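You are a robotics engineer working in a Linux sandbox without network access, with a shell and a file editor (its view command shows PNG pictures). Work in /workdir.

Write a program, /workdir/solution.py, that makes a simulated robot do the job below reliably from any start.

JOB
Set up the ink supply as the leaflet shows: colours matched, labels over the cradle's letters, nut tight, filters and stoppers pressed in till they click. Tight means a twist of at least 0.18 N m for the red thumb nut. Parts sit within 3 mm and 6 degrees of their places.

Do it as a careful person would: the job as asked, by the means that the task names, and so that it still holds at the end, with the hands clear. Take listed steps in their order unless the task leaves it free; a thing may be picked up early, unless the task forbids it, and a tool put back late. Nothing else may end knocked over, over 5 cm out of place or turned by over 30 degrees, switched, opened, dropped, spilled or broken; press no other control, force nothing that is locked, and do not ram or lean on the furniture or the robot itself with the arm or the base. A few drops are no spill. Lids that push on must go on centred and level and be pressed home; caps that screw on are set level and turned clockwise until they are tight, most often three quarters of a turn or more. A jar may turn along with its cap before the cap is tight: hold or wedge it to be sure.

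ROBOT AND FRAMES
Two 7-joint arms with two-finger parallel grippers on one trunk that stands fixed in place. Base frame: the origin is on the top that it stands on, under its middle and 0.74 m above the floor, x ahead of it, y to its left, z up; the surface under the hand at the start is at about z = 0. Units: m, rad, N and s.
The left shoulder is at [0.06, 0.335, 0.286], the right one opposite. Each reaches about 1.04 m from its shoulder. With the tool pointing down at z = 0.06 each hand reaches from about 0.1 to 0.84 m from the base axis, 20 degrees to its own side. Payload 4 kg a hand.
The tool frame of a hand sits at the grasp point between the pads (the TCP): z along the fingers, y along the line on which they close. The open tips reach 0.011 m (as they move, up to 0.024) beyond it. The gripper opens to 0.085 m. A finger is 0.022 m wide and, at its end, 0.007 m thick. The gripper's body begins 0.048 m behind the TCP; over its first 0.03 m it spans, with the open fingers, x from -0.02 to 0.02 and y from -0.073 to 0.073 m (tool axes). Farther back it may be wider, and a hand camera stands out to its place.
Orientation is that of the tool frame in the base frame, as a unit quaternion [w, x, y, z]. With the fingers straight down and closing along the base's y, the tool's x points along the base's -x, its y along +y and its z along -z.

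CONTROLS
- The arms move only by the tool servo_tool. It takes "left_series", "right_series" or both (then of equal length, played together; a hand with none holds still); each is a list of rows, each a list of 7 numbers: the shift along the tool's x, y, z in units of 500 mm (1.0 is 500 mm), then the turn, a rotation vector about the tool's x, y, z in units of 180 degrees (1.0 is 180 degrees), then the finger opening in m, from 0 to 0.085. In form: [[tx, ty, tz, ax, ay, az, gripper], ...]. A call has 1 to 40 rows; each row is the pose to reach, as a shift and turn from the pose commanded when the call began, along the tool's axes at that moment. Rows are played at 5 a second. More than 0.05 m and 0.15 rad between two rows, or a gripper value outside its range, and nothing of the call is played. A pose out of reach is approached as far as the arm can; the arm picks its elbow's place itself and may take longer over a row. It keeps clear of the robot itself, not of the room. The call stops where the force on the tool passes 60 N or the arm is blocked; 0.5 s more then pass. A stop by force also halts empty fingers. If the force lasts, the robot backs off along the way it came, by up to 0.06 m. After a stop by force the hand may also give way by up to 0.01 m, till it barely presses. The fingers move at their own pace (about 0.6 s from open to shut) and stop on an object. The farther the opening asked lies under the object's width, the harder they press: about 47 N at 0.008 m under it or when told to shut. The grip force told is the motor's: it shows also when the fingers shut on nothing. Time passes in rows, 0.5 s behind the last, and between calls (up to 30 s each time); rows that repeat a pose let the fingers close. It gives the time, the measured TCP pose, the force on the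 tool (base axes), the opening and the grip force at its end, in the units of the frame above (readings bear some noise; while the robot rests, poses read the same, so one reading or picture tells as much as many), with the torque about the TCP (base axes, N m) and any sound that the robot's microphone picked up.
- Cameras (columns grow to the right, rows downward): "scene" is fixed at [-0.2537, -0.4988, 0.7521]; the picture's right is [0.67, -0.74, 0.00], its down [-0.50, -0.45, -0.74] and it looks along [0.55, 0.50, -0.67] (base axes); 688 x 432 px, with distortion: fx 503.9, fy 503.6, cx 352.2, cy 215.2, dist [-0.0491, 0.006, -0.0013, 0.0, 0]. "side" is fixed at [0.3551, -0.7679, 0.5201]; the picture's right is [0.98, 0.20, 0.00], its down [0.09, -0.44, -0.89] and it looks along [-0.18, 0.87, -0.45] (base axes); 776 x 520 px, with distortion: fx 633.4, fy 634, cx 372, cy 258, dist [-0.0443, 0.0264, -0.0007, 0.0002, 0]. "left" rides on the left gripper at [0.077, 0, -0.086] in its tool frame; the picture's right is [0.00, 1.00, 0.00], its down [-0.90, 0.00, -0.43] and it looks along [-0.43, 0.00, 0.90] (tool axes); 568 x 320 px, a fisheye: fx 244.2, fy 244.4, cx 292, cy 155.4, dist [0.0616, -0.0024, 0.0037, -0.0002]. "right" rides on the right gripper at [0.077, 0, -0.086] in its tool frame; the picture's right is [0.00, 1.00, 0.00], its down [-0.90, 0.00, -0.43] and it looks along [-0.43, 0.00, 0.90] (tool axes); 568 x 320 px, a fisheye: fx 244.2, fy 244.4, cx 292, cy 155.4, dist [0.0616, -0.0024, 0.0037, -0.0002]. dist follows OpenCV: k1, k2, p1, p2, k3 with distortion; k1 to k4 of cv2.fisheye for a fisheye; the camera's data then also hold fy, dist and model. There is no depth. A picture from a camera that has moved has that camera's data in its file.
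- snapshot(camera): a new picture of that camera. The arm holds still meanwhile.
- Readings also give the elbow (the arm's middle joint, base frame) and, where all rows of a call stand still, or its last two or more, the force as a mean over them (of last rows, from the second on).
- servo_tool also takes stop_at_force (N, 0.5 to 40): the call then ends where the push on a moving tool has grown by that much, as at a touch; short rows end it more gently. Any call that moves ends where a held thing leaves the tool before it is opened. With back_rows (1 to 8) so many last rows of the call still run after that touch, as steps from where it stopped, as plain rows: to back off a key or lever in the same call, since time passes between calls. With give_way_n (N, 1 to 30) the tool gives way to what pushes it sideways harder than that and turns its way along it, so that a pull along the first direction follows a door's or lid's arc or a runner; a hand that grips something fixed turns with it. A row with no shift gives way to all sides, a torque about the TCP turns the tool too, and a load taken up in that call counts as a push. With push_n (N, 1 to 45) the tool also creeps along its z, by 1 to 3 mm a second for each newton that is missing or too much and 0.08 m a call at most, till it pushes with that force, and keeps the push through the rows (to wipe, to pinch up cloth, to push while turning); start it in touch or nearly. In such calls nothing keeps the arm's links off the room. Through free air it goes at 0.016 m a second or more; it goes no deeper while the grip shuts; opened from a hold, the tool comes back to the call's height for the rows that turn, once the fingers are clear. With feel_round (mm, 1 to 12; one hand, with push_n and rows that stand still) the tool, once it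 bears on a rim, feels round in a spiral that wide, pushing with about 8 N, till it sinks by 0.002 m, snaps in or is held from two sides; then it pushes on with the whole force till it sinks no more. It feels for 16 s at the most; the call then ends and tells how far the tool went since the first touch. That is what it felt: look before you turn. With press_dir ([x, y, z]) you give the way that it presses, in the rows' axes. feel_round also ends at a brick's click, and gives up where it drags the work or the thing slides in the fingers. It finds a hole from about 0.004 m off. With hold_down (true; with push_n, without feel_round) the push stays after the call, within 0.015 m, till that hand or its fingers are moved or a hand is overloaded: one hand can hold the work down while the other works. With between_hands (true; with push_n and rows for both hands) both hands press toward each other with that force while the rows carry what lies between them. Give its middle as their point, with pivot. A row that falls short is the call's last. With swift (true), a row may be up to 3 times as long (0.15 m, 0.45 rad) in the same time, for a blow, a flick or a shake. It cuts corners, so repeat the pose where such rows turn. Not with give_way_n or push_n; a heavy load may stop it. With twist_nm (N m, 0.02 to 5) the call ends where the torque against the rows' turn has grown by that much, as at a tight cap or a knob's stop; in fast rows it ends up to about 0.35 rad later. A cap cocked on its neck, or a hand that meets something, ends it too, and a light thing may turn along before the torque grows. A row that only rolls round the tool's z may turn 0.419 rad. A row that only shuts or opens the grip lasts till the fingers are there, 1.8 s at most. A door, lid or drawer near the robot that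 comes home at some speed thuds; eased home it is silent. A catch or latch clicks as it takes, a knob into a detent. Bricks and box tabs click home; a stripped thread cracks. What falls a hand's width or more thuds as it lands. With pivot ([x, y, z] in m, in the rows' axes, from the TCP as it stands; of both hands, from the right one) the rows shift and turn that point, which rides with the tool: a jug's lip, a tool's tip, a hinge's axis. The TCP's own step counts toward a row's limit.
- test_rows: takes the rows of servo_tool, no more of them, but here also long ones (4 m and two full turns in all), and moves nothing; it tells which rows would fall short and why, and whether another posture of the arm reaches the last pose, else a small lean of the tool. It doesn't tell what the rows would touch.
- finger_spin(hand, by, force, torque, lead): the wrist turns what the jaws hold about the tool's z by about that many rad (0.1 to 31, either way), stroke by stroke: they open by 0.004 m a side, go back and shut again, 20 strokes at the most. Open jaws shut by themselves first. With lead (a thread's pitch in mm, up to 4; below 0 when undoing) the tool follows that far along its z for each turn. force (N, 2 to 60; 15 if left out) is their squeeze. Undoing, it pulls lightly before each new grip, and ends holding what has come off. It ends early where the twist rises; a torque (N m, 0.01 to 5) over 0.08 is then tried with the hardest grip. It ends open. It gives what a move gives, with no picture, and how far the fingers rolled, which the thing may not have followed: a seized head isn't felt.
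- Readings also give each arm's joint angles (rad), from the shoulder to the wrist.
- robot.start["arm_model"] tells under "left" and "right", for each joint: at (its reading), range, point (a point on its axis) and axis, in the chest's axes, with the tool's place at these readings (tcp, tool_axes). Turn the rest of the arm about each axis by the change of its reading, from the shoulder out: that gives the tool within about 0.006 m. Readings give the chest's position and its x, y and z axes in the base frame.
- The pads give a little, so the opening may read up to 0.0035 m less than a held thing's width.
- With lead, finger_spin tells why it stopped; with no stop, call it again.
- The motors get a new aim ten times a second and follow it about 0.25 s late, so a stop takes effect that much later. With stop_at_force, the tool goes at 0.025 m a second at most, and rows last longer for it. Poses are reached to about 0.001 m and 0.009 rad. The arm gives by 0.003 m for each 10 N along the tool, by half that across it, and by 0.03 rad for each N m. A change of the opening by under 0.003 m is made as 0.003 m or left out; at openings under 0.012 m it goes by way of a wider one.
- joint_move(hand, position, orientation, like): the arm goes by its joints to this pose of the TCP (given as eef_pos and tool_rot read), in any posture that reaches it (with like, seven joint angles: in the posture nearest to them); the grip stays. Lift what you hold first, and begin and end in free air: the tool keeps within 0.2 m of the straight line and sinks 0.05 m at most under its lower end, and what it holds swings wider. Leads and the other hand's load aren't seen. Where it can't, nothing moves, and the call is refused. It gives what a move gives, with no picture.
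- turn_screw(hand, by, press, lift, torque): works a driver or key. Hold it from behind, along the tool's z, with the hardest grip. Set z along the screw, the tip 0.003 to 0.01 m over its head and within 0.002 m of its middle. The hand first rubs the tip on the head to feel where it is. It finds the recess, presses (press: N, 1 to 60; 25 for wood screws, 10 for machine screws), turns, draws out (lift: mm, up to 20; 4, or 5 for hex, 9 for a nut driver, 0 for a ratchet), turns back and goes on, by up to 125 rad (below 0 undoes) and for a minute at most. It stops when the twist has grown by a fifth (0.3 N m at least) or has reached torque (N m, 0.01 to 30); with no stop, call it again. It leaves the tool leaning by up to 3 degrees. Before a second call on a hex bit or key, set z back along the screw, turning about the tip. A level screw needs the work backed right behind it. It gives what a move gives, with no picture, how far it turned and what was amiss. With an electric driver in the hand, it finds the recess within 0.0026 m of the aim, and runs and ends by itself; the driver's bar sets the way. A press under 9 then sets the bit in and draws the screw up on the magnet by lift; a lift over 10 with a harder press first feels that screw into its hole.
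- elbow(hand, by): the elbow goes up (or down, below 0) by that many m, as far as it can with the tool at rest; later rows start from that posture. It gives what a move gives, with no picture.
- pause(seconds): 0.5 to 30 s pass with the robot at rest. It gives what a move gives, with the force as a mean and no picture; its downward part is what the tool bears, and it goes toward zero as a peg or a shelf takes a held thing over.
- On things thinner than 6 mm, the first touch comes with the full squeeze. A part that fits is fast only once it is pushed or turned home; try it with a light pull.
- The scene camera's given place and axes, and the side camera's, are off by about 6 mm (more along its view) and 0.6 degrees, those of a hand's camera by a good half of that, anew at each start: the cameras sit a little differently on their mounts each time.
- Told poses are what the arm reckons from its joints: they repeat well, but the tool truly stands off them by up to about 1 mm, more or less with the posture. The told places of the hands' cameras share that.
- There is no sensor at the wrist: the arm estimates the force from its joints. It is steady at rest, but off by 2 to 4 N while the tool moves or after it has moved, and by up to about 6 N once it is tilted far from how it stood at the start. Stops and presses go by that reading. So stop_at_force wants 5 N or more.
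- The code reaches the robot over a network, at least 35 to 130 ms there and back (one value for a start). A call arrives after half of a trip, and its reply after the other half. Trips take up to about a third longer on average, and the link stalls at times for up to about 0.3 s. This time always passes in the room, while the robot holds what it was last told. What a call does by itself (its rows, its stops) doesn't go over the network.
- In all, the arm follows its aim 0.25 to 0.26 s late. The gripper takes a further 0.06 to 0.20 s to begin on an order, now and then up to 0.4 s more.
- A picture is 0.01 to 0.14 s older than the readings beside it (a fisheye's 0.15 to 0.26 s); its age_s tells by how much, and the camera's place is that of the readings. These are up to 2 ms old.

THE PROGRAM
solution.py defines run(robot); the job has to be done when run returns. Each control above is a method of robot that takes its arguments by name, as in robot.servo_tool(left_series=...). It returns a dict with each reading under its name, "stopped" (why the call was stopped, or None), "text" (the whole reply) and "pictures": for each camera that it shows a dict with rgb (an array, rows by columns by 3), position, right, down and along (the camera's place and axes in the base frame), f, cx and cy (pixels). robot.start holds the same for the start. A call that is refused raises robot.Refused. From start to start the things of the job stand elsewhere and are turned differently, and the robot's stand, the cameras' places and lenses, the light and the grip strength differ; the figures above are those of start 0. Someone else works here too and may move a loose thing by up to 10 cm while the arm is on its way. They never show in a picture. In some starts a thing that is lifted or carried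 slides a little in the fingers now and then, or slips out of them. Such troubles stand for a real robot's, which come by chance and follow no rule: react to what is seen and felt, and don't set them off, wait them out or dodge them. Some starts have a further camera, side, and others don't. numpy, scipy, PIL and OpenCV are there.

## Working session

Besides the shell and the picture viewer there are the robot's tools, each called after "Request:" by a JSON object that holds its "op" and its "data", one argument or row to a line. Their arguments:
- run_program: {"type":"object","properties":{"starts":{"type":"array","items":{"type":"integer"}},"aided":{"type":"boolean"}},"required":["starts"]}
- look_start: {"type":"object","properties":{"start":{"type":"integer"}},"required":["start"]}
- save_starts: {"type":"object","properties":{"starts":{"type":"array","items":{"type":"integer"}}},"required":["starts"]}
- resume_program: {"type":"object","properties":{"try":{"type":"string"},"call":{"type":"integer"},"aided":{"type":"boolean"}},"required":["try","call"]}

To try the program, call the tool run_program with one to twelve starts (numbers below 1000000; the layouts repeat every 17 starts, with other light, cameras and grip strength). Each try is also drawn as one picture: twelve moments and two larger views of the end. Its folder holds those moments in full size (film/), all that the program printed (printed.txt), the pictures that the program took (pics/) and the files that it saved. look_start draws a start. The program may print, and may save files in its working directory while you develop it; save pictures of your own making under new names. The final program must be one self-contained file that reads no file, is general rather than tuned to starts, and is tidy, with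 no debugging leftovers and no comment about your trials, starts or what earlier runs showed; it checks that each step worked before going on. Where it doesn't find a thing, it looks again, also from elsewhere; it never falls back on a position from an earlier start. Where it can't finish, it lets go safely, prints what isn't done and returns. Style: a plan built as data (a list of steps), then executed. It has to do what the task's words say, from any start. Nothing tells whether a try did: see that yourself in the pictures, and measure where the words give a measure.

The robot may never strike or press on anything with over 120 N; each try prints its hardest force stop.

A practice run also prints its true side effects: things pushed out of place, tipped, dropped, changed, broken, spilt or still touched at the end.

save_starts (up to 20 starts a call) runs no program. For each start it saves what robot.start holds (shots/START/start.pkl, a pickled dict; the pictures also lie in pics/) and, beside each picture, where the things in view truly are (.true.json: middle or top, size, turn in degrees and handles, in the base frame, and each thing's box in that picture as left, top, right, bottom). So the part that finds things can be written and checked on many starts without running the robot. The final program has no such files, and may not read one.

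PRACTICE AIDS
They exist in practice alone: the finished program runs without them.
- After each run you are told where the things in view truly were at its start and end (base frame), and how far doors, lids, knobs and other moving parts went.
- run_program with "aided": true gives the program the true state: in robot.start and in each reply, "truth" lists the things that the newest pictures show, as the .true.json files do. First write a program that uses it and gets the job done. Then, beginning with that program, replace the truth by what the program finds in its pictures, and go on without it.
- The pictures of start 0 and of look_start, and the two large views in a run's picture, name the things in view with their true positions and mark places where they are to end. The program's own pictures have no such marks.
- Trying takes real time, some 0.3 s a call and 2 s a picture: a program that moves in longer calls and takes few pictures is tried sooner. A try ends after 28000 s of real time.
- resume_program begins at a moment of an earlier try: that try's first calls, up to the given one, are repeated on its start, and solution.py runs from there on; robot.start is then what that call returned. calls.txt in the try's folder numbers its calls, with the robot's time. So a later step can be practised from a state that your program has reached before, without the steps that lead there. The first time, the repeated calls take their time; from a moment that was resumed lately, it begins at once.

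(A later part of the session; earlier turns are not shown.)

```bash
cd /workdir; cat src/g_grips.py
```

```text
# ---------------------------------------------------------------- choosing how to move a part

DETOUR = 10     # the cost of having to put a part down once more


@dataclass(eq=False)
class Grip:
    tool: Pose              # the tool in the part's frame
    width: float
    cost: float
    final: bool = True      # whether the part can be fitted in this grip, not just moved
    margin: float = 0.012   # how much wider the fingers are on their way to the part
    give: float = 0.0       # how much narrower the part may get by turning between them

    @property
    def opening(self):
        return self.width + self.margin


SHUT = Grip(Pose(), 0.0, 0.0, False, 0.0)


@dataclass
class Transfer:
    cost: float = np.inf
    arm: Arm = None
    start: Pose = None
    grip: Grip = None
    goal: Pose = None
    final: bool = False     # whether the goal is the part's seat, or only a rest on the way


def stances(kind, pose):
    """The frames that describe the part equally well; a lying round part has its x upward."""
    if kind is BAR and pose.R[2, 2] < 0:
        pose = pose @ OVERTURN
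    if not kind.round:
        return [pose]
    if lies(pose):
        return [pose @ upright((0, 0, 0), np.arctan2(pose.R[2, 1], pose.R[2, 0]))]
    return [pose @ spin for spin in spins(12)]


def grips_at(tips, pointing, closing, width, cost, *more):
    """The two grips, camera to either side, that put the middle between the finger tips at `tips`."""
    tcp = tips - pointing * tip_reach(width)
    return [Grip(Pose(np.c_[np.cross(y, pointing), y, pointing], tcp), width, cost, *more) for y in (closing, -closing)]


def leaning_grips(kind, lean, along, corner, cost):
    """Grips across a round part with the hand leaning from its z toward its x.

    The edge of the tips crosses the axis `along` it toward -z, `corner` from that edge's far end."""
    pointing, edge = -np.cos(lean) * Z - np.sin(lean) * X, np.cos(lean) * X - np.sin(lean) * Z
    return grips_at(-along * Z + (11 * MM - corner) * edge, pointing, Y, 2 * kind.radius, cost)


@lru_cache(None)
def lying_grips(kind):
    """Grips from the upper end of a round part that lies on its side; they let it be stood up."""
    grips = []
    for lean in np.array([33, 41, 50]) * DEG:
        for along, spare, cost in ((2.2, 2, 0.8), (2.2, 3.5, 1.4), (0, 2, 2.3)):
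            corner = (kind.radius - spare * MM) / np.cos(lean)
            beyond = max(corner - 22 * MM, 0) * np.sin(lean)
            grips += leaning_grips(kind, lean, along * MM + beyond, corner, cost + abs(lean - 40 * DEG))
    return grips


@lru_cache(None)
def standing_grips(kind):
    if kind is NUT:
        return [leaning_grips(kind, 0, along * MM, 11 * MM, 0.3 * (4 - along))[0] for along in (4, 1)]
    return [grip for lean, along, corner in ((0, 2.2, 11), (0.3, 2, 17), (0.55, 1, 17.5))
            for grip in leaning_grips(kind, lean, along * MM, corner * MM, 2 * lean)]


def pinches(kind, pose):
    """Grips from any side on a lying round part, or along y on a standing one; they are good only for moving it."""
    points, grips, up = kind.shape.solids.skin(0.001), [], pose.R[2]
    headings, depths = (np.arange(0, 180, 15) * DEG, (4.5, 2.7)) if lies(pose) else ([0], (2.7, 0, -1.8))
    for heading in headings:
        closing = turn(up * heading) @ unit(np.cross(up, Z) if lies(pose) else np.cross(up, X))
        across = points @ closing
        width = np.ptp(across)
        touches = np.array([points[side * across > (side * across).max() - 0.4 * MM].mean(0) for side in (1, -1)])
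        skew = angle(touches[0] - touches[1], closing)
        for lean in np.array([0, 15, -15, 28, -28, 40, -40, 52, -52]) * DEG if skew < 0.5 else []:
            pointing = turn(closing * lean) @ -up
            edge = np.cross(closing, pointing)
            play = 8.5 * MM - np.ptp(touches @ edge) / 2
            awkward = abs(lean) if lies(pose) else 3 * abs(abs(lean) - 38 * DEG)     # leaning lets it be laid down
            for depth, aside, margin in itertools.product(depths, (0, 0.35, -0.35, 1, -1), (12, 7)):
                tips = touches.mean(0) + pointing * (np.ptp(touches @ pointing) / 2 + depth * MM) + aside * play * edge
                cost = 2 + 3 * skew + awkward + 0.7 * abs(aside) + 0.3 * (depths[0] - depth) + 0.2 * (12 - margin)
                grips += grips_at(tips, pointing, closing, width, cost, False, margin * MM, width - 2 * kind.radius)
    return grips


@lru_cache(None)
def tank_grips():
    """By the upper end, to fit it; or anywhere else, from any side, to move it."""
    grips, ways = [], ((Y, 0.048), (X, 0.030))
    for (closing, width), lean, depth in itertools.product(ways, np.arange(-60, 61, 15) * DEG, (24, 14, 5)):
        pointing = turn(closing * lean) @ -Z
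        grips += grips_at((28 * Z + depth * pointing) * MM, pointing, closing, width, 2 * abs(lean) + (24 - depth) / 12)
    for (closing, width), lean, z in itertools.product(ways, np.arange(0, 360, 22.5) * DEG, (0, 18, -18, 36, -36)):
        pointing = turn(closing * lean) @ -Z
        for depth, margin in ((10, 12), (-2, 12), (-2, 7), (-13, 12))[:4 if closing is X else 3]:
            cost = 1 + abs(z) / 24 + (10 - depth) / 20 + 0.2 * (12 - margin)
            tips = (z * Z + depth * pointing) * MM
            if abs(tips[2] - 0.006 * pointing[2]) < 0.038:
                grips += grips_at(tips, pointing, closing, width, cost, False, margin * MM)
    return grips


@lru_cache(None)
def bar_grips():
    """Across its width; or across its height, so as to tip it back when it lies on its side."""
    grips = []
    for x, lean in itertools.product((0, 0.02, -0.02, 0.053, -0.053), (0, 0.25, -0.25, 0.5, -0.5)):
        cost = 20 * abs(x) + 4 * abs(lean)
        grips += grips_at(x * X + (8 * abs(np.sin(lean)) - 3) * MM * Z, turn(Y * lean) @ -Z, Y, 0.014, cost)
        for side in (Y, -Y):
            grips += grips_at(x * X + 2 * MM * side, turn(Z * lean) @ side, Z, 0.010, cost, False)
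    return grips


def grips_for(kind, pose, final):
    """(frame, grip) for each grip on a part that has this pose; with `final`, only those that it can be fitted in."""
    frames = stances(kind, pose)
    if not kind.round:
        grips = tank_grips() if kind is TANK else bar_grips()
    elif lies(pose):
        grips = lying_grips(kind)
    else:
        grips = standing_grips(kind) if frames[0].R[2, 2] > 0 else []
    spare = [(frame, grip) for frame in frames for grip in pinches(kind, frame)] if kind.round and not final else []
    return [(frame, grip) for frame in frames for grip in grips if grip.final or not final] + spare


def rest_attitudes(kind, pose):
    """(cost, turn) for the ways in which a part may be put down, to be taken afresh."""
    rests = [(0, spin.R) for spin in spins(8) if kind not in PLUGS]
    if kind in PLUGS or kind is NUT and pose.R[2, 2] < 0.8:
        rests += [(0, spin.R @ turn(-Y * np.pi / 2)) for spin in spins(10)]
    if kind in (NUT, STOPPER) and pose.R[2, 2] < -0.8:
        rests += [(2, spin.R @ OVERTURN.R) for spin in spins(4)]
    if kind is TANK and pose.R[2, 2] < 0.8:
        axis = np.argmax(np.abs(pose.R[2, :2]))
        rests += [(2, spin.R @ swing(pose.R[:, axis] * np.sign(pose.R[2, axis]), Z) @ pose.R) for spin in spins(8)]
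    if kind is BAR and lies(pose):
        rests += [(2, spin.R @ turn(X * roll)) for spin in spins(4) for roll in (0.6, -0.6)]
    return rests


def crowding(obstacles, own, tool, grip):
    """How tight it is for the hand to come down to a grip, or to leave it; infinite where it would touch."""
    room = obstacles.gap(hand_body(grip.width).placed(tool))
    for lift in (0, 0.015, 0.035, 0.06):
        if room < 1.2 * MM:
            return np.inf
        hand = hand_body(grip.opening).placed(tool.shifted(lift * Z))
        room = min(room, obstacles.gap(hand), own.gap(hand))
    return np.inf if room < 1.2 * MM else max(1 - room / 0.004, 0)


def strokes(own, solids, inward):
    """(cost, tool, stroke) for shut fingers that would push a body away from the solids round it, best `inward`."""
    floor, middle = own.points[:, 2].min(), own.points.mean(0) * [1, 1, 0]
    walls = solids[solids.tops > floor + 3 * MM]
    turns = [R @ DOWN @ roll.R for R in attitudes(8, (0, 24), (0, 45)) for roll in spins(4)]
    turns += [roll.R @ DOWN for roll in spins(8)]
    for way in spins(16):
        stroke, behind = way(0.05 * X), way.inv()(own.points - middle)[:, 0].min() - 0.014
        rooms = [walls.distance(own.points + share * stroke).min() for share in (0, 0.2, 0.5, 1)]
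        worth = 150 * min(rooms[-1], 0.035) - 15 * np.linalg.norm(middle + stroke - inward)
        free = min(rooms) > min(rooms[0], 0) - MM
        for R, aside, lift in itertools.product(turns, (0, 8, -8), (3, 7, 11.5)) if free else []:
            tips = middle + way((behind, aside * MM, floor + (lift + 11 * abs(R[2, 0]) + 7 * abs(R[2, 1])) * MM))
            cost = 3 * angle(R[:, 2], -Z) + abs(aside) / 8 + lift / 8 + abs(R[:, 0] @ way(X)) - worth
            yield cost, Pose(R, tips - R[:, 2] * tip_reach(0)), stroke


class Planner:
    """Chooses the arm, the grip and the goal for the next move of one part."""

    def __init__(self, pilot, bench, part):
        self.pilot, self.bench, self.part = pilot, bench, part
        self.obstacles, self.body = bench.obstacles(part), shape_body(part.kind.shape)
        turns = spins({TANK: 1, BAR: 2, NUT: 12}.get(part.kind, 24))
        self.seat = bench.place_of(part)
        self.seats = [(0, self.seat @ spin) for spin in turns]
        if part.kind in PLUGS:      # a plug may be let go half way in, where the fingers cannot follow it
            self.seats += [(4, pose.shifted(3.7 * MM * Z)) for _, pose in self.seats]
        self.seating = lru_cache(None)(lambda arm, grip: self.placing(arm, grip, self.seats, arm.joints))

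    def plan(self, afresh=False):
        """The move to the part's seat, or else to a rest from where that is possible."""
        best = Transfer() if afresh else self.fitting(self.ways(True))
        if best.cost > 6:
            ways = self.ways(False)
            for rests in self.rests() if ways else []:
                best = min(best, self.resting(ways, rests), key=lambda move: move.cost)
                if best.cost < ways[0][0] + 7:
                    break
        if best.arm is None:
            raise Trouble(f"no way of moving the {self.part.name} is clear")
        return best

    def in_place(self, grips):
        """How to get at the part with one of these grips where it sits in its seat."""
        frames = [(0, self.seat.shifted(Z * (self.part.pose.p[2] - self.seat.p[2])) @ spin) for spin in spins(12)]
        moves = []
        for arm, grip in itertools.product(self.pilot.crew, grips):
            cost, frame = self.placing(arm, grip, frames, arm.joints)
            moves.append(Transfer(grip.cost + cost + 0.8 * (arm is not self.pilot.active), arm, frame, grip))
        best = min(moves, key=lambda move: move.cost)
        if best.start is None:
            raise Trouble(f"the {self.part.name} cannot be got at")
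        return best

    def nudge(self):
        """The arm, the tool's pose and the stroke with which the shut fingers can push the part into the open."""
        hand, pose = hand_body(0.0), self.part.pose
        obstacles, own = self.bench.obstacles(self.part, pose.p), self.body.placed(pose)
        for _, tool, stroke in sorted(strokes(own, obstacles.solids, self.bench.board.p), key=lambda item: item[0]):
            along = [hand.placed(tool.shifted(share * stroke)) for share in (0.6, 0.3, 1)]
            if own.gap(along[0]) < -2.5 * MM and all(obstacles.gap(place) > 1.2 * MM for place in along):
                for arm in self.pilot.crew if crowding(obstacles, own, tool, SHUT) < np.inf else []:
                    if self.pilot.ease(arm, tool, hand, arm.joints)[0] < np.inf:
                        return arm, tool, stroke
        raise Trouble(f"the {self.part.name} lies where the fingers cannot get at it")

    def ways(self, final):
        """The ways of having the part in a hand: as it is held already, or else by taking it where it lies."""
        arm = self.pilot.carrier
        if arm is None:
            return self.pickings(self.part.pose, final)
        grip = replace(arm.grasp, tool=arm.hold.inv())
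        return [(0, arm, None, grip, arm.joints)] if grip.final or not final else []

    def pickings(self, pose, final):
        """(cost, arm, start, grip, joint angles) for each way of taking the part at this pose, easiest first."""
        obstacles, own = self.bench.obstacles(self.part, pose.p), self.body.placed(pose)
        ways = []
        for start, grip in sorted(grips_for(self.part.kind, pose, final), key=lambda item: item[1].cost):
            tool = start @ grip.tool
            arms = [arm for arm in self.pilot.crew if tool.R[2, 2] < -0.3 and len(arm.chain.postures(tool)[0])]
            cost = grip.cost + crowding(obstacles, own, tool, grip) if arms else np.inf
            for arm in arms if cost < np.inf else []:
                strain, q = self.pilot.ease(arm, tool, hand_body(grip.width), arm.joints)
                if strain < np.inf:
                    ways.append((cost + strain + 0.8 * (arm is not self.pilot.active), arm, start, grip, q))
            if len(ways) > 400:
                break
        return sorted(ways, key=lambda way: way[0])

    def placing(self, arm, grip, goals, before, best=(np.inf, None)):
        """The easiest of the (cost, pose) goals for the part held in this grip, with its whole cost."""
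        hand = hand_body(grip.width, self.part, grip.tool.inv())
        for cost, goal in goals:
            tool = goal @ grip.tool
            if cost < best[0] and tool.R[2, 2] < (-0.3 if lies(goal) else 0.1):
                cost += arm.chain.postures(tool)[1].min(initial=np.inf) / 2
                cost += crowding(self.obstacles, self.body.placed(goal), tool, grip) if cost < best[0] else 0
                cost += self.pilot.ease(arm, tool, hand, before)[0] / 2 if cost < best[0] else 0
                best = (cost, goal) if cost < best[0] else best
        return best

    def fitting(self, ways):
        """The best move to the seat by one of these ways of taking the part."""
        best = Transfer()
        for cost, arm, start, grip, _ in ways:
            more, goal = self.seating(arm, grip) if cost < best.cost else (np.inf, None)
            if cost + more < best.cost:
                best = Transfer(cost + more, arm, start, grip, Pose(goal.R, self.seat.p), True)
        return best

    def resting(self, ways, rests):
        """The best move to one of the rests; the search ends once a few are known that lead on to the seat."""
        best, patience = Transfer(), np.inf
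        for cost, arm, start, grip, q in ways:
            more, goal = self.placing(arm, grip, rests, q, (best.cost - cost, None))
            if goal is not None:
                best = Transfer(cost + more, arm, start, grip, goal)
                patience = min(patience, 40 if more < DETOUR else 400)
            patience -= 1
            if patience < 0:
                break
        return best

    def onward(self, pose):
        """What it would cost to fit the part from this pose; at most the price of yet another rest."""
        return min(self.fitting(self.pickings(pose, True)).cost, DETOUR)

    def rests(self):
        """Lists of (cost, pose) at which the part may be put down, one list for each place."""
        kind, pose = self.part.kind, self.part.pose or self.pilot.carrier.load_pose
        for spot in self.free_spots(pose.p):
            flat = [(cost, Pose(R, spot + Z * kind.height(R))) for cost, R in rest_attitudes(kind, pose)]
            flat = [(cost + self.onward(rest), rest) for cost, rest in flat]
            rests = [(cost + 400 * drop, rest.shifted(Z * drop)) for cost, rest in flat for drop in (0, 0.003, 0.006)]
            yield sorted(rests, key=lambda rest: rest[0])

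    def free_spots(self, origin):
        """Places on the board with room round them, in easy reach and not far out of the way from the origin."""
        bench, spots = self.bench, []
        xs, ys = np.arange(-0.1, 0.11, 0.02), np.arange(-0.26, 0.27, 0.02)
        grid = bench.board([(x, y, BOARD_TOP) for x in xs for y in ys])
        solids = bench.screens(self.part) + bench.room() + BOARD.solids[1:].placed(bench.board)
        room = solids.distance(grid + 0.008 * Z)
        needed = min(np.linalg.norm(self.body.points, axis=1).max() + 0.008, 0.9 * room.max())
        remoteness = sum(np.linalg.norm(grid - point, axis=1) for point in ((0.4, 0, 0), origin, self.seat.p))
        for k in np.argsort(0.06 * remoteness - np.minimum(room, needed + 0.05)):
            if room[k] > needed and all(np.linalg.norm(grid[k] - spot) > 0.07 for spot in spots):
                spots.append(grid[k])
        return spots[:4]
```

```bash
cd /workdir; cat src/h_finder.py
```

```text
# ---------------------------------------------------------------- finding things

SEEN = 0.22     # the least score of a fit that counts
LOW = 0.058     # what is spotted higher than this lies on top of something
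LOOSE, FLAT = freedom(4, 8), freedom((4, 4, 0.2), (0.1, 0.1, 8))
NUDGES = np.array(list(itertools.product((-1, 0, 1), repeat=3)))
ANY_WAY = [(0, 0), (180, 0), (30, 15), (-30, 15), (90, 10), (-90, 10)]
# Distance and (heading, pitch) choices of the pictures that tell how a camera sits on its mount.
LENS_VIEWS = [(0.33, ANY_WAY), (0.2, [(0, 15), (-25, 25)]), (0.2, [(90, 25), (-90, 25), (60, 30), (-60, 30)]),
              (0.2, [(180, 15), (150, 10), (-150, 10)])]
LENS_VIEWS_AFAR = [(0.2, [(heading + aside, pitch) for pitch in (35, 48) for aside in (0, 12, -12)])
                   for heading in (-90, -50, -130, 90, 50, 130)]
# Rounds of searching: the camera's height, and the spots that it looks at, from the board's middle.
ROUNDS = [(0.3, [(0.01, 0.33), (-0.04, 0.17), (0.03, 0), (0.03, -0.17), (0.01, -0.34), (-0.11, -0.33), (-0.11, -0.16)]),
          (0.29, [(x, s * y) for x, s in ((0.1, 1), (-0.12, -1)) for y in (-0.4, -0.2, 0, 0.15, 0.3)]),
          (0.38, [(x, s * y) for x, s in ((-0.25, 1), (0, -1), (0.18, 1)) for y in (-0.6, -0.3, 0, 0.3, 0.5)])]


class Finder:
    """Keeps the bench up to date from pictures."""

    def __init__(self, pilot, bench):
        self.pilot, self.bench = pilot, bench
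        self.surveyed = False
        self.cradle_moved = False
        self.mirages = []       # places where a part seemed to be and was not

    def survey(self):
        """Find the board and the cradle, learn how the cameras sit, and find the parts; later only a moved cradle."""
        bench, pilot = self.bench, self.pilot
        if self.cradle_moved:
            self.find_cradle(self.sweep(*ROUNDS[0]))
            self.note_cradle(self.fit_cradle(bench.cradle, self.view_cradle()))
            self.cradle_moved = False
        if self.surveyed:
            return
        pilot.crew = list(pilot.arms)
        self.find_board()
        views = self.sweep(*ROUNDS[0])
        bench.board = (find_board(views) or Fit(bench.board, 0, 0)).pose
        self.find_cradle(views)
        for arm in (pilot.active, pilot.other(pilot.active)):
            views += self.tune_lens(arm, [view for view in views if view.lens is arm.lens])
        self.read_letters(views)
        self.search(bench.parts, [view for view in views if any(view.lens is arm.lens for arm in pilot.crew)])
        self.surveyed = True

    def find_board(self):
        views = []
        for x, y in ((0.33, 0.15), (0.33, -0.3), (0.4, -0.05), (0.3, -0.6), (0.3, 0.5)):
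            views += self.pilot.gaze(np.array([x, y, 0]), 0.52, ANY_WAY)
            fit = find_board(views) if len(views) > 1 else None
            if fit:
                self.bench.board = fit.pose
                return
        raise Trouble("the kit board is not to be seen")

    def sweep(self, height, spots):
        return [view for x, y in spots for view in self.pilot.gaze(self.bench.board.p + (x, y, 0), height, ANY_WAY)]

    def tune_lens(self, arm, earlier):
        """Calibrate this arm's camera on the cradle; an arm that cannot get there is left out of the work."""
        bench, middle = self.bench, self.bench.cradle((0, 0, 0.04))
        views = []
        for distance, ways in LENS_VIEWS + LENS_VIEWS_AFAR:
            views += self.pilot.gaze(middle, distance, ways, [arm]) if len(views) < 4 else []
        if len(views) < 3:
            self.pilot.crew = [other for other in self.pilot.crew if other is not arm]
            return []
        things = [(CRADLE, bench.cradle, bench.screens(cradle=False)), (BOARD, bench.board, bench.screens())]
        bench.cradle, bench.board = (upright((*pose.p[:2], z), pose.yaw)
                                     for pose, z in zip(calibrate(arm.lens, views + earlier, things), (BOARD_TOP, 0)))
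        return views

    def fit_cradle(self, guess, views):
        """The fit of the cradle from this guess, with the fitted parts taken along as screens."""
        shift = guess @ (self.bench.cradle or guess).inv()
        fitted = [part.kind.shape.solids.placed(shift @ part.pose) for part in self.bench.parts if part.fitted]
        nearest = sorted(views, key=lambda view: view.pixel_size(guess.p))[:4]
        stiffness = freedom((8, 8, 0.3), (0.03, 0.03, 5))
        return refine(CRADLE, guess, nearest, stiffness, sum(fitted, TRUNK), (6, 4, 3, 2, 2))

    def note_cradle(self, fit):
        """Follow the small shifts of the cradle, by a fit that is well borne out."""
        if fit.support > 0.4 and fit.count > 100:
            self.bench.move_cradle(fit.pose)

    def find_cradle(self, views):
        """Find the cradle by its slots or by a tank in it; its letters face the way they did, if that is known."""
        bench = self.bench
        guesses = cradle_guesses(views, bench.board)
        if bench.cradle:
            guesses = [bench.cradle] + [g if g.R[:, 0] @ bench.cradle.R[:, 0] > 0 else g @ HALF_TURN for g in guesses]
        for tank in [part for part in bench.parts if part.fitted and part.kind is TANK and part.colour != "black"][:2]:
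            for point, yaw in itertools.product(self.candidates(tank, views, [0.09], TRUNK)[:1], np.arange(-42, 43, 6)):
                guesses.append(upright((*point[:2], tank.pose.p[2]), bench.cradle.yaw + yaw * DEG) @ tank.seat.inv())
        best = strongest(self.fit_cradle(guess, views) for guess in guesses)
        if best.support < 0.15:
            raise Trouble("the cradle is not to be seen")
        bench.move_cradle(best.pose)

    def read_letters(self, views):
        """Settle which long side of the cradle bears the coloured letters."""
        cradle, views = self.bench.cradle, list(views)
        for side in (90, -90, 60, -120, None):
            votes = letter_votes(cradle, views) - letter_votes(cradle @ HALF_TURN, views)
            if abs(votes) > 0.6:
                self.bench.cradle = cradle if votes > 0 else cradle @ HALF_TURN
                return
            if side:
                ways = [(cradle.yaw / DEG + side + aside, pitch) for aside in (0, 30, -30) for pitch in (35, 22)]
                views += self.pilot.gaze(cradle((0, 0, 0.03)), 0.33, ways)
        raise Trouble("the cradle's letters are not to be seen")

    def search(self, wanted, views=None):
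        """Look over the table, farther afield each round, till the wanted parts are found; check the rest as well."""
        bench, seen = self.bench, []
        for number, (height, spots) in enumerate(ROUNDS):
            seen += views if views and not number else self.sweep(height, spots)
            seen += [] if views or number else self.view_cradle()
            self.find_cradle(seen)
            for part in bench.parts:
                if part.pose and not part.fitted and 0 < self.confirm(part, seen, part.pose).support < 0.6 * SEEN:
                    part.pose = None
            self.spot_all(seen, wide=number > 0)
            if all(part.pose for part in wanted):
                return

    def spot_all(self, views, wide):
        """Big before small and coloured before black, since what is known no longer misleads; then once more."""
        parts = sorted(self.bench.parts, key=lambda part: part.colour == "black")
        for kinds, again, part in itertools.product(((TANK,), (BAR, NUT), PLUGS), (False, True), parts):
            if part.kind in kinds and part.pose is None and all(arm.load is not part for arm in self.pilot.arms):
                self.spot(part, views, wide, again)

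    def spot(self, part, views, wide, thorough):
        """Take the best fit among the likely places; `thorough` first adds nearer pictures of the likeliest."""
        bench = self.bench
        known = bench.screens(part).grown(3 * MM) + (Solids() if wide else bench.room().grown(-0.01))
        heights = (0.025, 0.055, 0.085) if part.kind is TANK else (0.008, 0.017, 0.026, 0.06, 0.112, 0.124)
        points = self.candidates(part, views, heights, known)[:2 if thorough else 10 if wide else 6]
        for point, heading in itertools.product(points, (0, 120, -120)) if thorough else []:
            views += self.pilot.gaze(point, 0.25, [(heading + aside, 18) for aside in (0, 30, -30)])
        merit, seat = SEEN, [bench.place_of(part).p] if part.offered else []
        for point in seat + points:
            fit = self.recognise(part, views, point, thorough)
            doubts = sum(np.linalg.norm(p - fit.pose.p) < 0.015 for kind, p in self.mirages if kind is part.kind)
            if fit.support * 0.7 ** doubts > merit:
                part.pose, merit = fit.pose, fit.support * 0.7 ** doubts
            if merit > 0.42:
                break

    def candidates(self, part, views, heights, known):
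        """Points, likeliest first, at which the views agree on a patch of the part's colour outside what is known."""
        kind, board, cell = part.kind, self.bench.board.p, 0.003
        xs, ys = board[0] + np.arange(-0.45, 0.3, cell), board[1] + np.arange(-0.7, 0.6, cell)
        astray = np.hypot(np.maximum(np.abs(xs - board[0]) - BOARD.solids.half[0, 0], 0)[:, None],
                          np.maximum(np.abs(ys - board[1]) - BOARD.solids.half[0, 1], 0))
        spread, found, room = (0.011 if kind in (TANK, BAR) else 0.004) / cell, [], self.bench.room().grown(-0.01)
        for z in heights:
            veils, votes, voices = known[known.tops > z] + self.bench.lookalikes(part), 0, 1.0
            for view in views:
                image, valid = view.plan_view(view.likeness(part.colour, kind.size), z, xs, ys, view.shadow(veils))
                x, y, height = view.camera.p
                nearness = np.minimum(0.12 / ((xs[:, None] - x) ** 2 + (ys - y) ** 2 + (height - z) ** 2), 2)
                votes, voices = votes + image * valid * nearness, voices + valid * nearness
            patch, surroundings = (cv2.GaussianBlur((votes / voices) ** 2, (0, 0), k * spread) for k in (1, 3))
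            merit = (patch - 0.7 * surroundings) / (1 + 4 * surroundings)
            for i, j in np.argwhere((merit == cv2.dilate(merit, np.ones((7, 7)))) & (merit > 0.012)):
                point = np.array([xs[i], ys[j], z])
                gap = known.distance([point])[0]
                if gap > -3 * MM and (z < LOW or part.fitted or gap < 0.4 * kind.size + 0.01):
                    found.append((merit[i, j] / (1 + astray[i, j] / 0.2 + 2 * (room.distance([point])[0] < 0)), point))
        points = []
        for _, point in sorted(found, key=lambda item: -item[0]):
            if all(np.linalg.norm(point - other) > kind.slack + 0.01 for other in points):
                points.append(point)
        return points

    def evidence(self, part, views, point):
        """The nearest views that show the point, each with its image of what speaks for the part and against it."""
        screens, around = self.bench.screens(part), point + 0.4 * part.kind.slack * np.array([X, -X, Y, -Y, Z, 0 * Z])
        views, evidence = [view for view in views if view.sees(around, screens).sum() >= 3], []
        for view in sorted(views, key=lambda view: view.pixel_size(point))[:5]:
            image = view.likeness(part.colour, part.kind.size) - 0.4
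            silent = in_front(view, screens, point) | (view.shadow(self.bench.lookalikes(part)) & (image > 0))
            evidence.append((view, image * ~silent))
        return evidence

    def scored(self, part, evidence, guess, stiffness):
        """The fit from this guess, scored by its edges and its colour together."""
        shape, views, screens = part.kind.shape, [view for view, _ in evidence], self.bench.screens(part)
        reaches = (8, 6, 4, 3, 2, 2) if part.kind is TANK else (4, 3, 2.5, 2, 2)
        fit = refine(shape, guess, views, stiffness, screens, reaches)
        share = coverage(shape, fit.pose, evidence) if screens.distance([fit.pose.p])[0] > -4 * MM else 0
        return Fit(fit.pose, 1e-3 + fit.support * np.sqrt(max(share, 0)), fit.count)

    def confirm(self, part, views, guess):
        """The fit from a pose at which the part has been seen; its score is zero if no view shows the place."""
        evidence, stiffness = self.evidence(part, views, guess.p), freedom((2, 2, 0.3), (0.5, 0.5, 3))
        return self.scored(part, evidence, guess, stiffness) if evidence else Fit(guess, 0.0, 0)

    def rested(self, part, pose):
        """The pose laid exactly on the surface under it, or None if it is far from standing or lying flat there."""
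        kind, axis = part.kind, np.argmax(np.abs(pose.R[2]))
        up = pose.R[:, axis] * np.sign(pose.R[2, axis])
        if kind.round and lies(pose):
            up = unit(Z - pose.R[:, 2] * pose.R[2, 2])
        R = swing(up, Z) @ pose.R
        heights = self.bench.levels(part, pose.p) + kind.height(R)
        z = heights[np.abs(heights - pose.p[2]).argmin()]
        return Pose(R, (*pose.p[:2], z)) if angle(up, Z) < 28 * DEG and abs(z - pose.p[2]) < 6 * MM else None

    def polished(self, part, evidence, guess):
        """The fit from this guess, or the one flat on the surface if that does about as well."""
        fit = self.scored(part, evidence, guess, LOOSE)
        flat = self.rested(part, fit.pose)
        flat = flat and self.scored(part, evidence, flat, FLAT)
        return flat if flat and flat.support > 0.85 * fit.support else fit

    def recognise(self, part, views, point, thorough=False):
        """The best fit of the part near the point, however it lies; if it is weak, `thorough` tries harder."""
        kind, evidence = part.kind, self.evidence(part, views, point)
        if len(evidence) < 2:
            return Fit(upright(point), 0.0, 0)
        floors = self.bench.levels(part, point)
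        if kind in PLUGS and floors.max() > 2 * BOARD_TOP:      # its spigot may be in a hole
            floors = np.r_[floors, floors.max() - kind.depth]
        guesses = silhouettes(kind.shape, kind.attitudes, point, kind.slack, floors, evidence)
        flat = list(filter(None, (self.rested(part, guess) for guess in guesses if np.abs(guess.R[2]).max() > 0.99)))
        known = list(filter(None, (part.pose, part.offered and self.bench.place_of(part))))
        fits = [self.scored(part, evidence, guess, LOOSE) for guess in guesses[:6] + known]
        fits += [self.scored(part, evidence, guess, FLAT) for guess in flat[:3]]
        if thorough and strongest(fits).support < 0.5:
            fits += [self.scored(part, evidence, guess.shifted(0.1 * kind.size * way), FLAT)
                     for guess in flat[:8] for way in (0 * X, X, -X, Y, -Y)]
            for step in (16 * DEG, 11 * DEG, 6 * DEG):
                nearby = np.array([turn(step * way) @ guess.R for guess in guesses[:4] for way in NUDGES])
                guesses = silhouettes(kind.shape, nearby, point, kind.slack, floors, evidence)
                fits += [self.scored(part, evidence, guess, LOOSE) for guess in guesses[:3]]
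        best = strongest(fits).pose
        guesses = [best] + [pose @ twin for pose in (best, self.rested(part, best)) if pose for twin in kind.twins]
        return max((self.polished(part, evidence, guess) for guess in guesses),
                   key=lambda fit: fit.support + (0.1 * self.label_votes(part, fit.pose, views) if kind is TANK else 0))

    def label_votes(self, tank, pose, views):
        return label_votes(pose, views, self.bench.screens(tank))

    def close_views(self, part):
        """Pictures of the part from close by; of a tank, such that a narrow side shows."""
        def wish(sights):
            return 4 * max(0.35 - np.abs(sights @ part.pose.R[:, 1]).max(), 0) * (part.kind is TANK)

        return self.pilot.watch(part.middle, (0.15, 0.19, 0.25) if part.kind.round else (0.2, 0.24, 0.3), part, wish)

    def locate(self, part):
        """Find out exactly how a loose part lies, searching for it if it is not where it was."""
        for _ in range(4):
            if part.pose is None:
                self.search([part])
            if part.pose is None:
                break
            views = self.close_views(part)
            if np.linalg.norm(part.pose.p - self.bench.cradle.p) < 0.16:
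                self.note_cradle(self.fit_cradle(self.bench.cradle, views))
            fit = self.recognise(part, views, part.middle, thorough=True)
            if fit.support > SEEN:
                moved = np.linalg.norm(fit.pose.p - part.pose.p) > 0.008
                part.pose = fit.pose
                if not moved:
                    return views + (self.tell_ends(part) if part.kind is FILTER else [])
            else:
                self.mirages.append((part.kind, part.pose.p))
                part.pose = None
        raise Trouble(f"the {part.name} is not to be found")

    def tell_ends(self, part):
        """Settle which end of a lying filter is the longer, chamfered one, from very close and side on."""
        axis, views, votes = part.pose.R[:, 2], [], 0.0
        heading, screens = np.arctan2(axis[1], axis[0]) / DEG, self.bench.screens(part)
        for distance, side in itertools.product((0.065, 0.085, 0.11), (90, -90)) if lies(part.pose) else []:
            ways = [(heading + side + aside, pitch) for pitch in (35, 22, 5) for aside in (0, 20, -20)]
            for view in self.pilot.gaze(part.pose.p, distance, ways, aside=0.42, screens=screens):
                here, turned = (refine(part.kind.shape, part.pose @ twin, [view], freedom((2, 2, 0.5), (1, 1, 4)),
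                                       screens, (7, 4, 3, 2, 2)) for twin in (Pose(), OVERTURN))
                views, votes = views + [view], votes + here.support - turned.support
            if len(views) >= 3 or len(views) and abs(votes) > 0.09:
                break
        if votes < 0:
            part.pose = part.pose @ OVERTURN
        return views

    def view_cradle(self):
        """Pictures of the cradle from its two long sides and from above."""
        cradle, views = self.bench.cradle, []
        for side, pitches in ((90, (40, 25)), (-90, (40, 25)), (0, (0, 12))):
            ways = [(cradle.yaw / DEG + side + aside, pitch) for aside in (0, 30, -30, 60, -60) for pitch in pitches]
            views += self.pilot.gaze(cradle((0, 0, 0.085)), 0.21, ways if side else ANY_WAY)
        return views

    def inspect(self, parts):
        """Look the fitted parts over, the doubtful ones from close by; returns those that are not in their seats."""
        bench, views = self.bench, self.view_cradle()
        self.note_cradle(self.fit_cradle(bench.cradle, views))
        for part in parts:
            backward = part.kind is TANK and self.label_votes(part, part.pose, views) < 0
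            if backward or self.confirm(part, views, part.pose).support < SEEN:
                part.fitted = False
                self.locate(part)
                if bench.sits(part, 3 * MM):
                    part.pose, part.fitted = bench.place_of(part), True
        return [part for part in parts if not part.fitted]

    def in_hand(self, arm, view):
        """See how the load really sits between the pads; it may have slid or turned there."""
        kind, tool, screens, fits = arm.load.kind, view.tool, self.bench.screens(), []
        leeway, tilts = (0.7, [0]) if kind in PLUGS else (3, [0, 9, -9])        # a plug is too light to swing
        stiffness, down = freedom((0.8, 0.4, 0.8), (0.5, leeway, 0.5), tool.R), unit(-tool.R[2] * [1, 0, 1])
        slides = sorted(np.arange(-3 * MM, kind.size / (3 if kind.round else 2), 3 * MM), key=abs)
        for tilt, aside, slide in itertools.product(tilts, (0, 3 * MM, -3 * MM), slides):
            start = Pose(turn(Y * tilt * DEG), slide * down + aside * np.cross(Y, down)) @ arm.hold
            anchor = start if slide > 7 * MM else arm.grasp.tool.inv()
            fit = refine(kind.shape, tool @ anchor, [view], stiffness, screens, (4, 3, 2, 2), tool @ start)
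            fits.append((fit.support - 0.45 * np.hypot(aside, slide) / kind.size - 0.003 * abs(tilt), fit, anchor))
            if fits[-1][0] > 0.7:
                break
        _, fit, anchor = max(fits, key=lambda item: item[0])
        arm.hold, arm.grasp = tool.inv() @ fit.pose, replace(arm.grasp, tool=anchor.inv())
        return fit

    def base_in(self, view, arm):
        """The pose, as this view shows it, of the cradle or tank that the arm's load goes into."""
        bench, part = self.bench, arm.load
        load = part.kind.shape.solids.grown(1.5 * MM).placed(arm.load_pose)
        base = cradle = refine_round(3.5 * MM, 1, CRADLE, bench.cradle, [view], freedom((2, 2, 0.7), (0.15, 0.15, 1)),
                                     bench.screens(cradle=False) + load, (7, 5, 3.5, 2.5, 2, 2))
        if part.base:
            guess = cradle.pose @ part.base.seat
            base = refine_round(2 * MM, 1, TANK.shape, guess, [view], freedom((0.8, 0.8, 0.4), (0.2, 0.2, 0.7)),
                                bench.screens(part.base) + load, (4, 3, 2, 2))
            base = base if base.support > 0.33 else replace(cradle, pose=guess)
        if base.support < 0.33 and cradle.count > 60:
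            self.cradle_moved = True
            raise Trouble(f"the seat of the {part.name} is not where it was")
        self.note_cradle(cradle)
        return base.pose
```

```bash
cd /workdir; cat src/i_fitter.py
```

```text
# ---------------------------------------------------------------- handling the parts

HOVER = 0.04        # the hand takes its last look from this far over a grip
SQUEEZE = 0.008     # the fingers are sent this far under a part's width
TOUCH = 7           # newtons that count as a touch
HARDEST = 48        # newtons beyond which a plug is not pressed further
TIGHT = 0.35        # the twist, in N m, to which the nut is driven
PATIENCE = 12       # how often the work on one part may go wrong


class Fitter:
    """Does the steps of the leaflet.  Each of them checks its own work and may be tried again."""

    def __init__(self, robot):
        self.bench = Bench()
        self.pilot = Pilot(robot, self.bench)
        self.finder = Finder(self.pilot, self.bench)
        self.setbacks = Counter()

    def carry_out(self, step):
        """Fit the step's parts, putting off those that give trouble, and look them over; whether all went well."""
        parts = [part for part in self.bench.parts if part.kind in step.kinds]
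        while True:
            todo = [self.pilot.carrier.load] if self.pilot.carrier else [part for part in parts if not part.fitted]
            part = min(todo, key=self.setbacks.__getitem__, default=None)
            if self.setbacks[part] > PATIENCE:
                return False
            try:
                self.finder.survey()
                if part:
                    step.action(self, part)
                    part.pose, part.fitted = self.bench.place_of(part), True
                elif missed := self.finder.inspect(parts):
                    self.setbacks.update(missed)
                else:
                    return True
            except MISHAPS as trouble:
                print(f"{step.text}: {trouble}")
                self.setbacks[part] += 1
                self.recover()

    def recover(self):
        """Take stock of what the working hand holds, and lift it clear of whatever it was at."""
        arm = self.pilot.active or self.pilot.arms[0]
        with suppress(*MISHAPS):
            arm.grip(arm.opening, rest=3)
            if arm.load and arm.width - arm.opening < 2.5 * MM:
                arm.load = None
            elif arm.load and not arm.holds:
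                arm.grasp = replace(arm.grasp, width=arm.width, final=False)
                self.finder.in_hand(arm, arm.look())
            arm.glide(raised(arm.pose, arm.body(arm.opening)), stride=0.01)

    def stand_down(self):
        """Put down what is still held, and take both hands away from the work."""
        for _ in range(2):
            with suppress(*MISHAPS):
                if arm := self.pilot.carrier:
                    self.put_down(Planner(self.pilot, self.bench, arm.load).plan(afresh=True))
        with suppress(Trouble):
            if arm := self.pilot.carrier:
                arm.shift(-Z * arm.pose.p[2], stride=0.008, stop_at_force=TOUCH)
                self.let_go(arm)
        for arm in self.pilot.arms:
            with suppress(Trouble):
                self.pilot.park(arm)

    # ------------------------------------------------------------ the three ways of fitting a part

    def set_down(self, part):
        """A tank into its slot, the bar over the post, or a plug loosely into its port."""
        self.set_in(part)
        if self.pilot.carrier:
            self.let_go(self.pilot.carrier)

    def screw_on(self, nut):
        """The nut onto the post, and round till it is tight on the bar."""
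        short, arm = self.set_in(nut), self.pilot.carrier
        if arm and angle(arm.pose.R[:, 2], -Z) > 12 * DEG:      # only an upright hand can turn it
            self.let_go(arm)
        if not self.pilot.carrier:
            self.take(nut, Planner(self.pilot, self.bench, nut).in_place(standing_grips(NUT)[:1]))
        arm = self.pilot.carrier
        home = arm.pose.p - short * Z
        try:
            for _ in range(6):
                reply = arm.spin(31, TIGHT)
                short -= reply["fingers rolled"] / (2 * np.pi) * PITCH
                tight = "torque" in (reply["stopped"] or "")
                if tight or arm.width < NUT.radius or short < -4 * MM:
                    break
                arm.glide(Pose(arm.pose.R, home + max(short, 0) * Z), rest=2)
            cocked = tight and short > 3.5 * MM
            if cocked:
                arm.spin(-4, 2 * TIGHT)
        finally:
            self.let_go(arm)
        if cocked or not tight:
            raise Trouble("the nut did not run down tight on the bar")

    def plug_in(self, plug):
        """A filter or a stopper into its port, and pressed till it clicks."""
        clicks = self.pilot.link.clicks
        self.set_down(plug)
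        if self.pilot.link.clicks == clicks and not self.prod(plug):
            raise Trouble(f"the {plug.name} did not click")

    # ------------------------------------------------------------ fetching

    def set_in(self, part):
        """Bring the part into its seat, unless it is there, and keep hold of it; how far short of home it then is."""
        doubtful = self.setbacks[part] % 3 == 2
        for _ in range(5):
            if not self.pilot.carrier:
                self.finder.locate(part)
            seated = not self.pilot.carrier and self.bench.sits(part, part.kind.proud)
            if seated and not doubtful:
                return part.pose.p[2] - self.bench.place_of(part).p[2]
            try:
                move = Planner(self.pilot, self.bench, part).plan(doubtful and bool(seated or self.pilot.carrier))
            except Trouble:
                if self.setbacks[part] and not seated and not self.pilot.carrier:
                    self.nudge(part)
                raise
            if not self.pilot.carrier:
                self.take(part, move)
                self.lift(move.arm, seated)
            if move.final:
                return self.insert(move)
            self.put_down(move)
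            doubtful = False
        raise Trouble(f"the {part.name} cannot be taken in a way that lets it be fitted")

    def nudge(self, part):
        """Push a part out of a spot where the fingers cannot get round it."""
        arm, tool, stroke = Planner(self.pilot, self.bench, part).nudge()
        self.pilot.travel(arm, tool.shifted(HOVER * Z), 0.0, tool)
        with self.pilot.noting_snag(arm, tool):
            if arm.glide(tool, stride=0.003, stop_at_force=TOUCH)["stopped"]:
                raise Trouble(f"the fingers met something on their way to the {part.name}")
        arm.shift(stroke, stride=0.002, stop_at_force=TOUCH)
        part.pose = part.pose.shifted(0.85 * (arm.pose.p - tool.p) * [1, 1, 0])

    def take(self, part, move):
        """Shut the fingers on the part, after a last look that it is still there."""
        arm, grip = move.arm, move.grip
        tool = move.start @ grip.tool
        self.pilot.travel(arm, tool.shifted(HOVER * Z), grip.opening, tool)
        fit = self.finder.confirm(part, [arm.look()], move.start)
        with self.pilot.noting_snag(arm, tool):
            if 0 < fit.support < 0.5 * SEEN:
                raise Trouble(f"the {part.name} is no longer where it was")
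            tool = tool.shifted(fit.pose.p - move.start.p)
            arm.glide(tool.shifted(0.022 * Z))
            arm.glide(tool, stride=0.003, stop_at_force=TOUCH)
            if arm.pose.gap(tool)[0] > 3 * MM:
                raise Trouble(f"the fingers met something on their way to the {part.name}")
            arm.grip(grip.width - grip.give - SQUEEZE, rest=3)
            arm.load, arm.hold = part, grip.tool.inv().shifted(arm.pose.inv()(tool.p) * [1, 0, 1])
            arm.grasp = replace(grip, tool=arm.hold.inv())
            if not arm.holds:
                self.let_go(arm)
                raise Trouble(f"the fingers did not close rightly on the {part.name}")
        part.pose = None

    def lift(self, arm, gently):
        """Raise the load off what it rests on; out of its own seat only `gently`, since it may be fast there."""
        start = arm.pose
        stopped = arm.shift(HOVER * Z, stride=0.004, stop_at_force=8 if gently else 25)["stopped"]
        arm.check_hold()
        if stopped:
            arm.glide(start, stride=0.003, stop_at_force=TOUCH)
            part = self.let_go(arm)
            part.fitted = bool(gently)
            raise Trouble(f"the {part.name} holds fast")

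    @staticmethod
    def let_go(arm):
        """Open the fingers and draw them up off the load, which stays where it is."""
        part, arm.load.pose, arm.load = arm.load, arm.load_pose, None
        arm.grip(arm.grasp.opening, rest=2)
        arm.shift(HOVER * Z, stride=0.01)
        return part

    def put_down(self, move):
        arm = move.arm
        tool = move.goal @ arm.hold.inv()
        self.pilot.travel(arm, tool.shifted(HOVER * Z), None, tool)
        arm.glide(tool.shifted(-1 * MM * Z), stride=0.003, stop_at_force=TOUCH)
        arm.check_hold()
        self.let_go(arm)

    # ------------------------------------------------------------ aiming, lowering and pressing

    def insert(self, move):
        """Lower the load into its seat, feeling for the way in if it lands on the rim; how far short it stays."""
        arm, part = move.arm, move.arm.load
        seat = self.bench.base_of(part).inv() @ move.goal
        goal = self.offer(move, seat)
        with self.pilot.noting_snag(arm, goal @ arm.hold.inv()):
            if self.lower(arm, goal) > part.kind.proud:
                arm.glide(arm.pose, rest=4, push_n=9, feel_round=3, press_dir=(-arm.pose.R[2]).tolist())
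                self.lower(arm, goal)
                goal = self.sight(arm, seat)
            short = arm.load_pose.p[2] - goal.p[2]
            if short > part.kind.proud or self.miss(arm, goal) > 5.5 * MM:
                raise Trouble(f"the {part.name} caught on its way in")
        return short

    def offer(self, move, seat):
        """Hold the load just over its seat; returns where it has to go as the hand's camera sees it."""
        arm, part, tool = move.arm, move.arm.load, move.goal @ move.arm.hold.inv()
        gap = max(POST_TOP * MM + BOARD_TOP - (move.goal.p[2] + part.kind.foot + part.kind.depth), 0) + 0.012
        self.pilot.travel(arm, tool.shifted(Z * (part.kind.depth + gap)), None, tool)
        part.offered = True
        goal = self.sight(arm, seat)
        if self.miss(arm, goal) > 2 * MM:
            self.hover(arm, goal, gap)
        for _ in range(3):
            self.hover(arm, goal, 4 * MM)
            goal = self.sight(arm, seat)
            if self.miss(arm, goal) < 1.5 * MM:
                break
        for gap in (3, 2, 1.5, 2, 1.5):
            self.hover(arm, goal, gap * MM)
            if gap < 3 and self.miss(arm, goal) < 0.4 * MM:
                break
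        return goal

    def sight(self, arm, seat):
        """Where the load has to go, by one picture that shows both it and its seat."""
        arm.check_hold()
        view = arm.look()
        self.finder.in_hand(arm, view)
        goal = self.finder.base_in(view, arm) @ seat
        if arm.load.kind.round:
            goal = Pose(swing(arm.load_pose.R[:, 2], goal.R[:, 2]) @ arm.load_pose.R, goal.p)
        return goal

    @staticmethod
    def miss(arm, goal):
        """How far the load's foot is from the line down to its goal."""
        foot = arm.load.kind.foot * Z
        return np.linalg.norm((arm.load_pose(foot) - goal(foot))[:2])

    @staticmethod
    def hover(arm, goal, gap):
        """Bring the load over its goal, with its foot `gap` short of the first touch."""
        over = goal.shifted(Z * (arm.load.kind.depth + gap))
        descent = {"stride": 0.005, "stop_at_force": TOUCH} if arm.load_pose.p[2] > over.p[2] + 0.005 else {}
        if stopped := arm.glide(over @ arm.hold.inv(), rest=3, **descent)["stopped"]:
            raise Trouble(f"the {arm.load.name} did not get over its seat ({stopped})")

    def lower(self, arm, goal):
        """Lower the load till it touches; how far short of the goal it then is."""
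        short = arm.load_pose.p[2] - goal.p[2]
        reply = arm.shift(-Z * (short + 9 * MM), stride=0.001 if short < 0.02 else 0.002, stop_at_force=TOUCH)
        arm.check_hold()
        short = arm.load_pose.p[2] - goal.p[2]
        if not reply["stopped"] or short < -4 * MM:
            raise Trouble(f"the {arm.load.name} met no seat")
        return short

    def prod(self, plug):
        """Press on a plug that stands in its port with the tips of the shut fingers; whether it clicked."""
        top, clicks = shape_body(plug.kind.shape).points[:, 2].max(), self.pilot.link.clicks
        grips = [grip for lean in (0, 0.09, 0.18)
                 for grip in grips_at((top + 5 * MM) * Z, turn(Y * lean) @ -Z, Y, 0.0, 12 * lean, False, 0.0)]
        move = Planner(self.pilot, self.bench, plug).in_place(grips)
        arm, tool = move.arm, move.start @ move.grip.tool
        self.pilot.travel(arm, tool.shifted(0.015 * Z), 0.0, tool)
        home = self.bench.place_of(plug).p[2] + top - tip_reach(0) * tool.R[2, 2]
        arm.shift(Z * (home - 9 * MM - arm.pose.p[2]), stride=0.001, stop_at_force=TOUCH)
        if -3.5 * MM < arm.pose.p[2] - home < plug.kind.proud:
            self.press(arm, clicks)
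        arm.shift(HOVER * Z, stride=0.01)
        return arm.link.clicks > clicks

    @staticmethod
    def press(arm, clicks):
        """Push harder and harder till there is one more click, giving way sideways; at the hardest, rock a little."""
        aim, bias, rocks = arm.pose.p, arm.force * [1, 1, 0], spins(3) * 3
        while arm.link.clicks == clicks and rocks and np.linalg.norm(aim - arm.pose.p) < 0.05:
            step = -Z if arm.force[2] < HARDEST else rocks.pop()(X)
            step = 2.5 * MM * step + 0.25 * MM * (arm.force - bias) * [1, 1, 0]
            if arm.shift(step, rest=2)["stopped"]:
                return
            aim = aim + step
        arm.shift(arm.pose.p - aim, stride=0.004)


# ---------------------------------------------------------------- the plan

@dataclass
class Step:
    text: str
    kinds: tuple            # the parts that have to be in their places after it
    action: Callable        # fits one of them


PLAN = [
    Step("stand the tanks in their slots, labels over the letters", (TANK,), Fitter.set_down),
    Step("lay the clamp bar over the post", (BAR,), Fitter.set_down),
    Step("tighten the thumb nut", (NUT,), Fitter.screw_on),
    Step("press the air filters into the narrow ports", (FILTER,), Fitter.plug_in),
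    Step("press each stopper into the wide port of its colour", (FILTER, STOPPER), Fitter.plug_in),
]


def run(robot):
    fitter = Fitter(robot)
    undone = list(itertools.dropwhile(fitter.carry_out, PLAN))
    fitter.stand_down()
    for step in undone:
        print(f"Not done: {step.text}.")
    missing = [part.name for part in fitter.bench.parts if not part.fitted]
    print(f"Not in place: {', '.join(missing)}." if missing else "All parts of the ink supply are fitted.")
```

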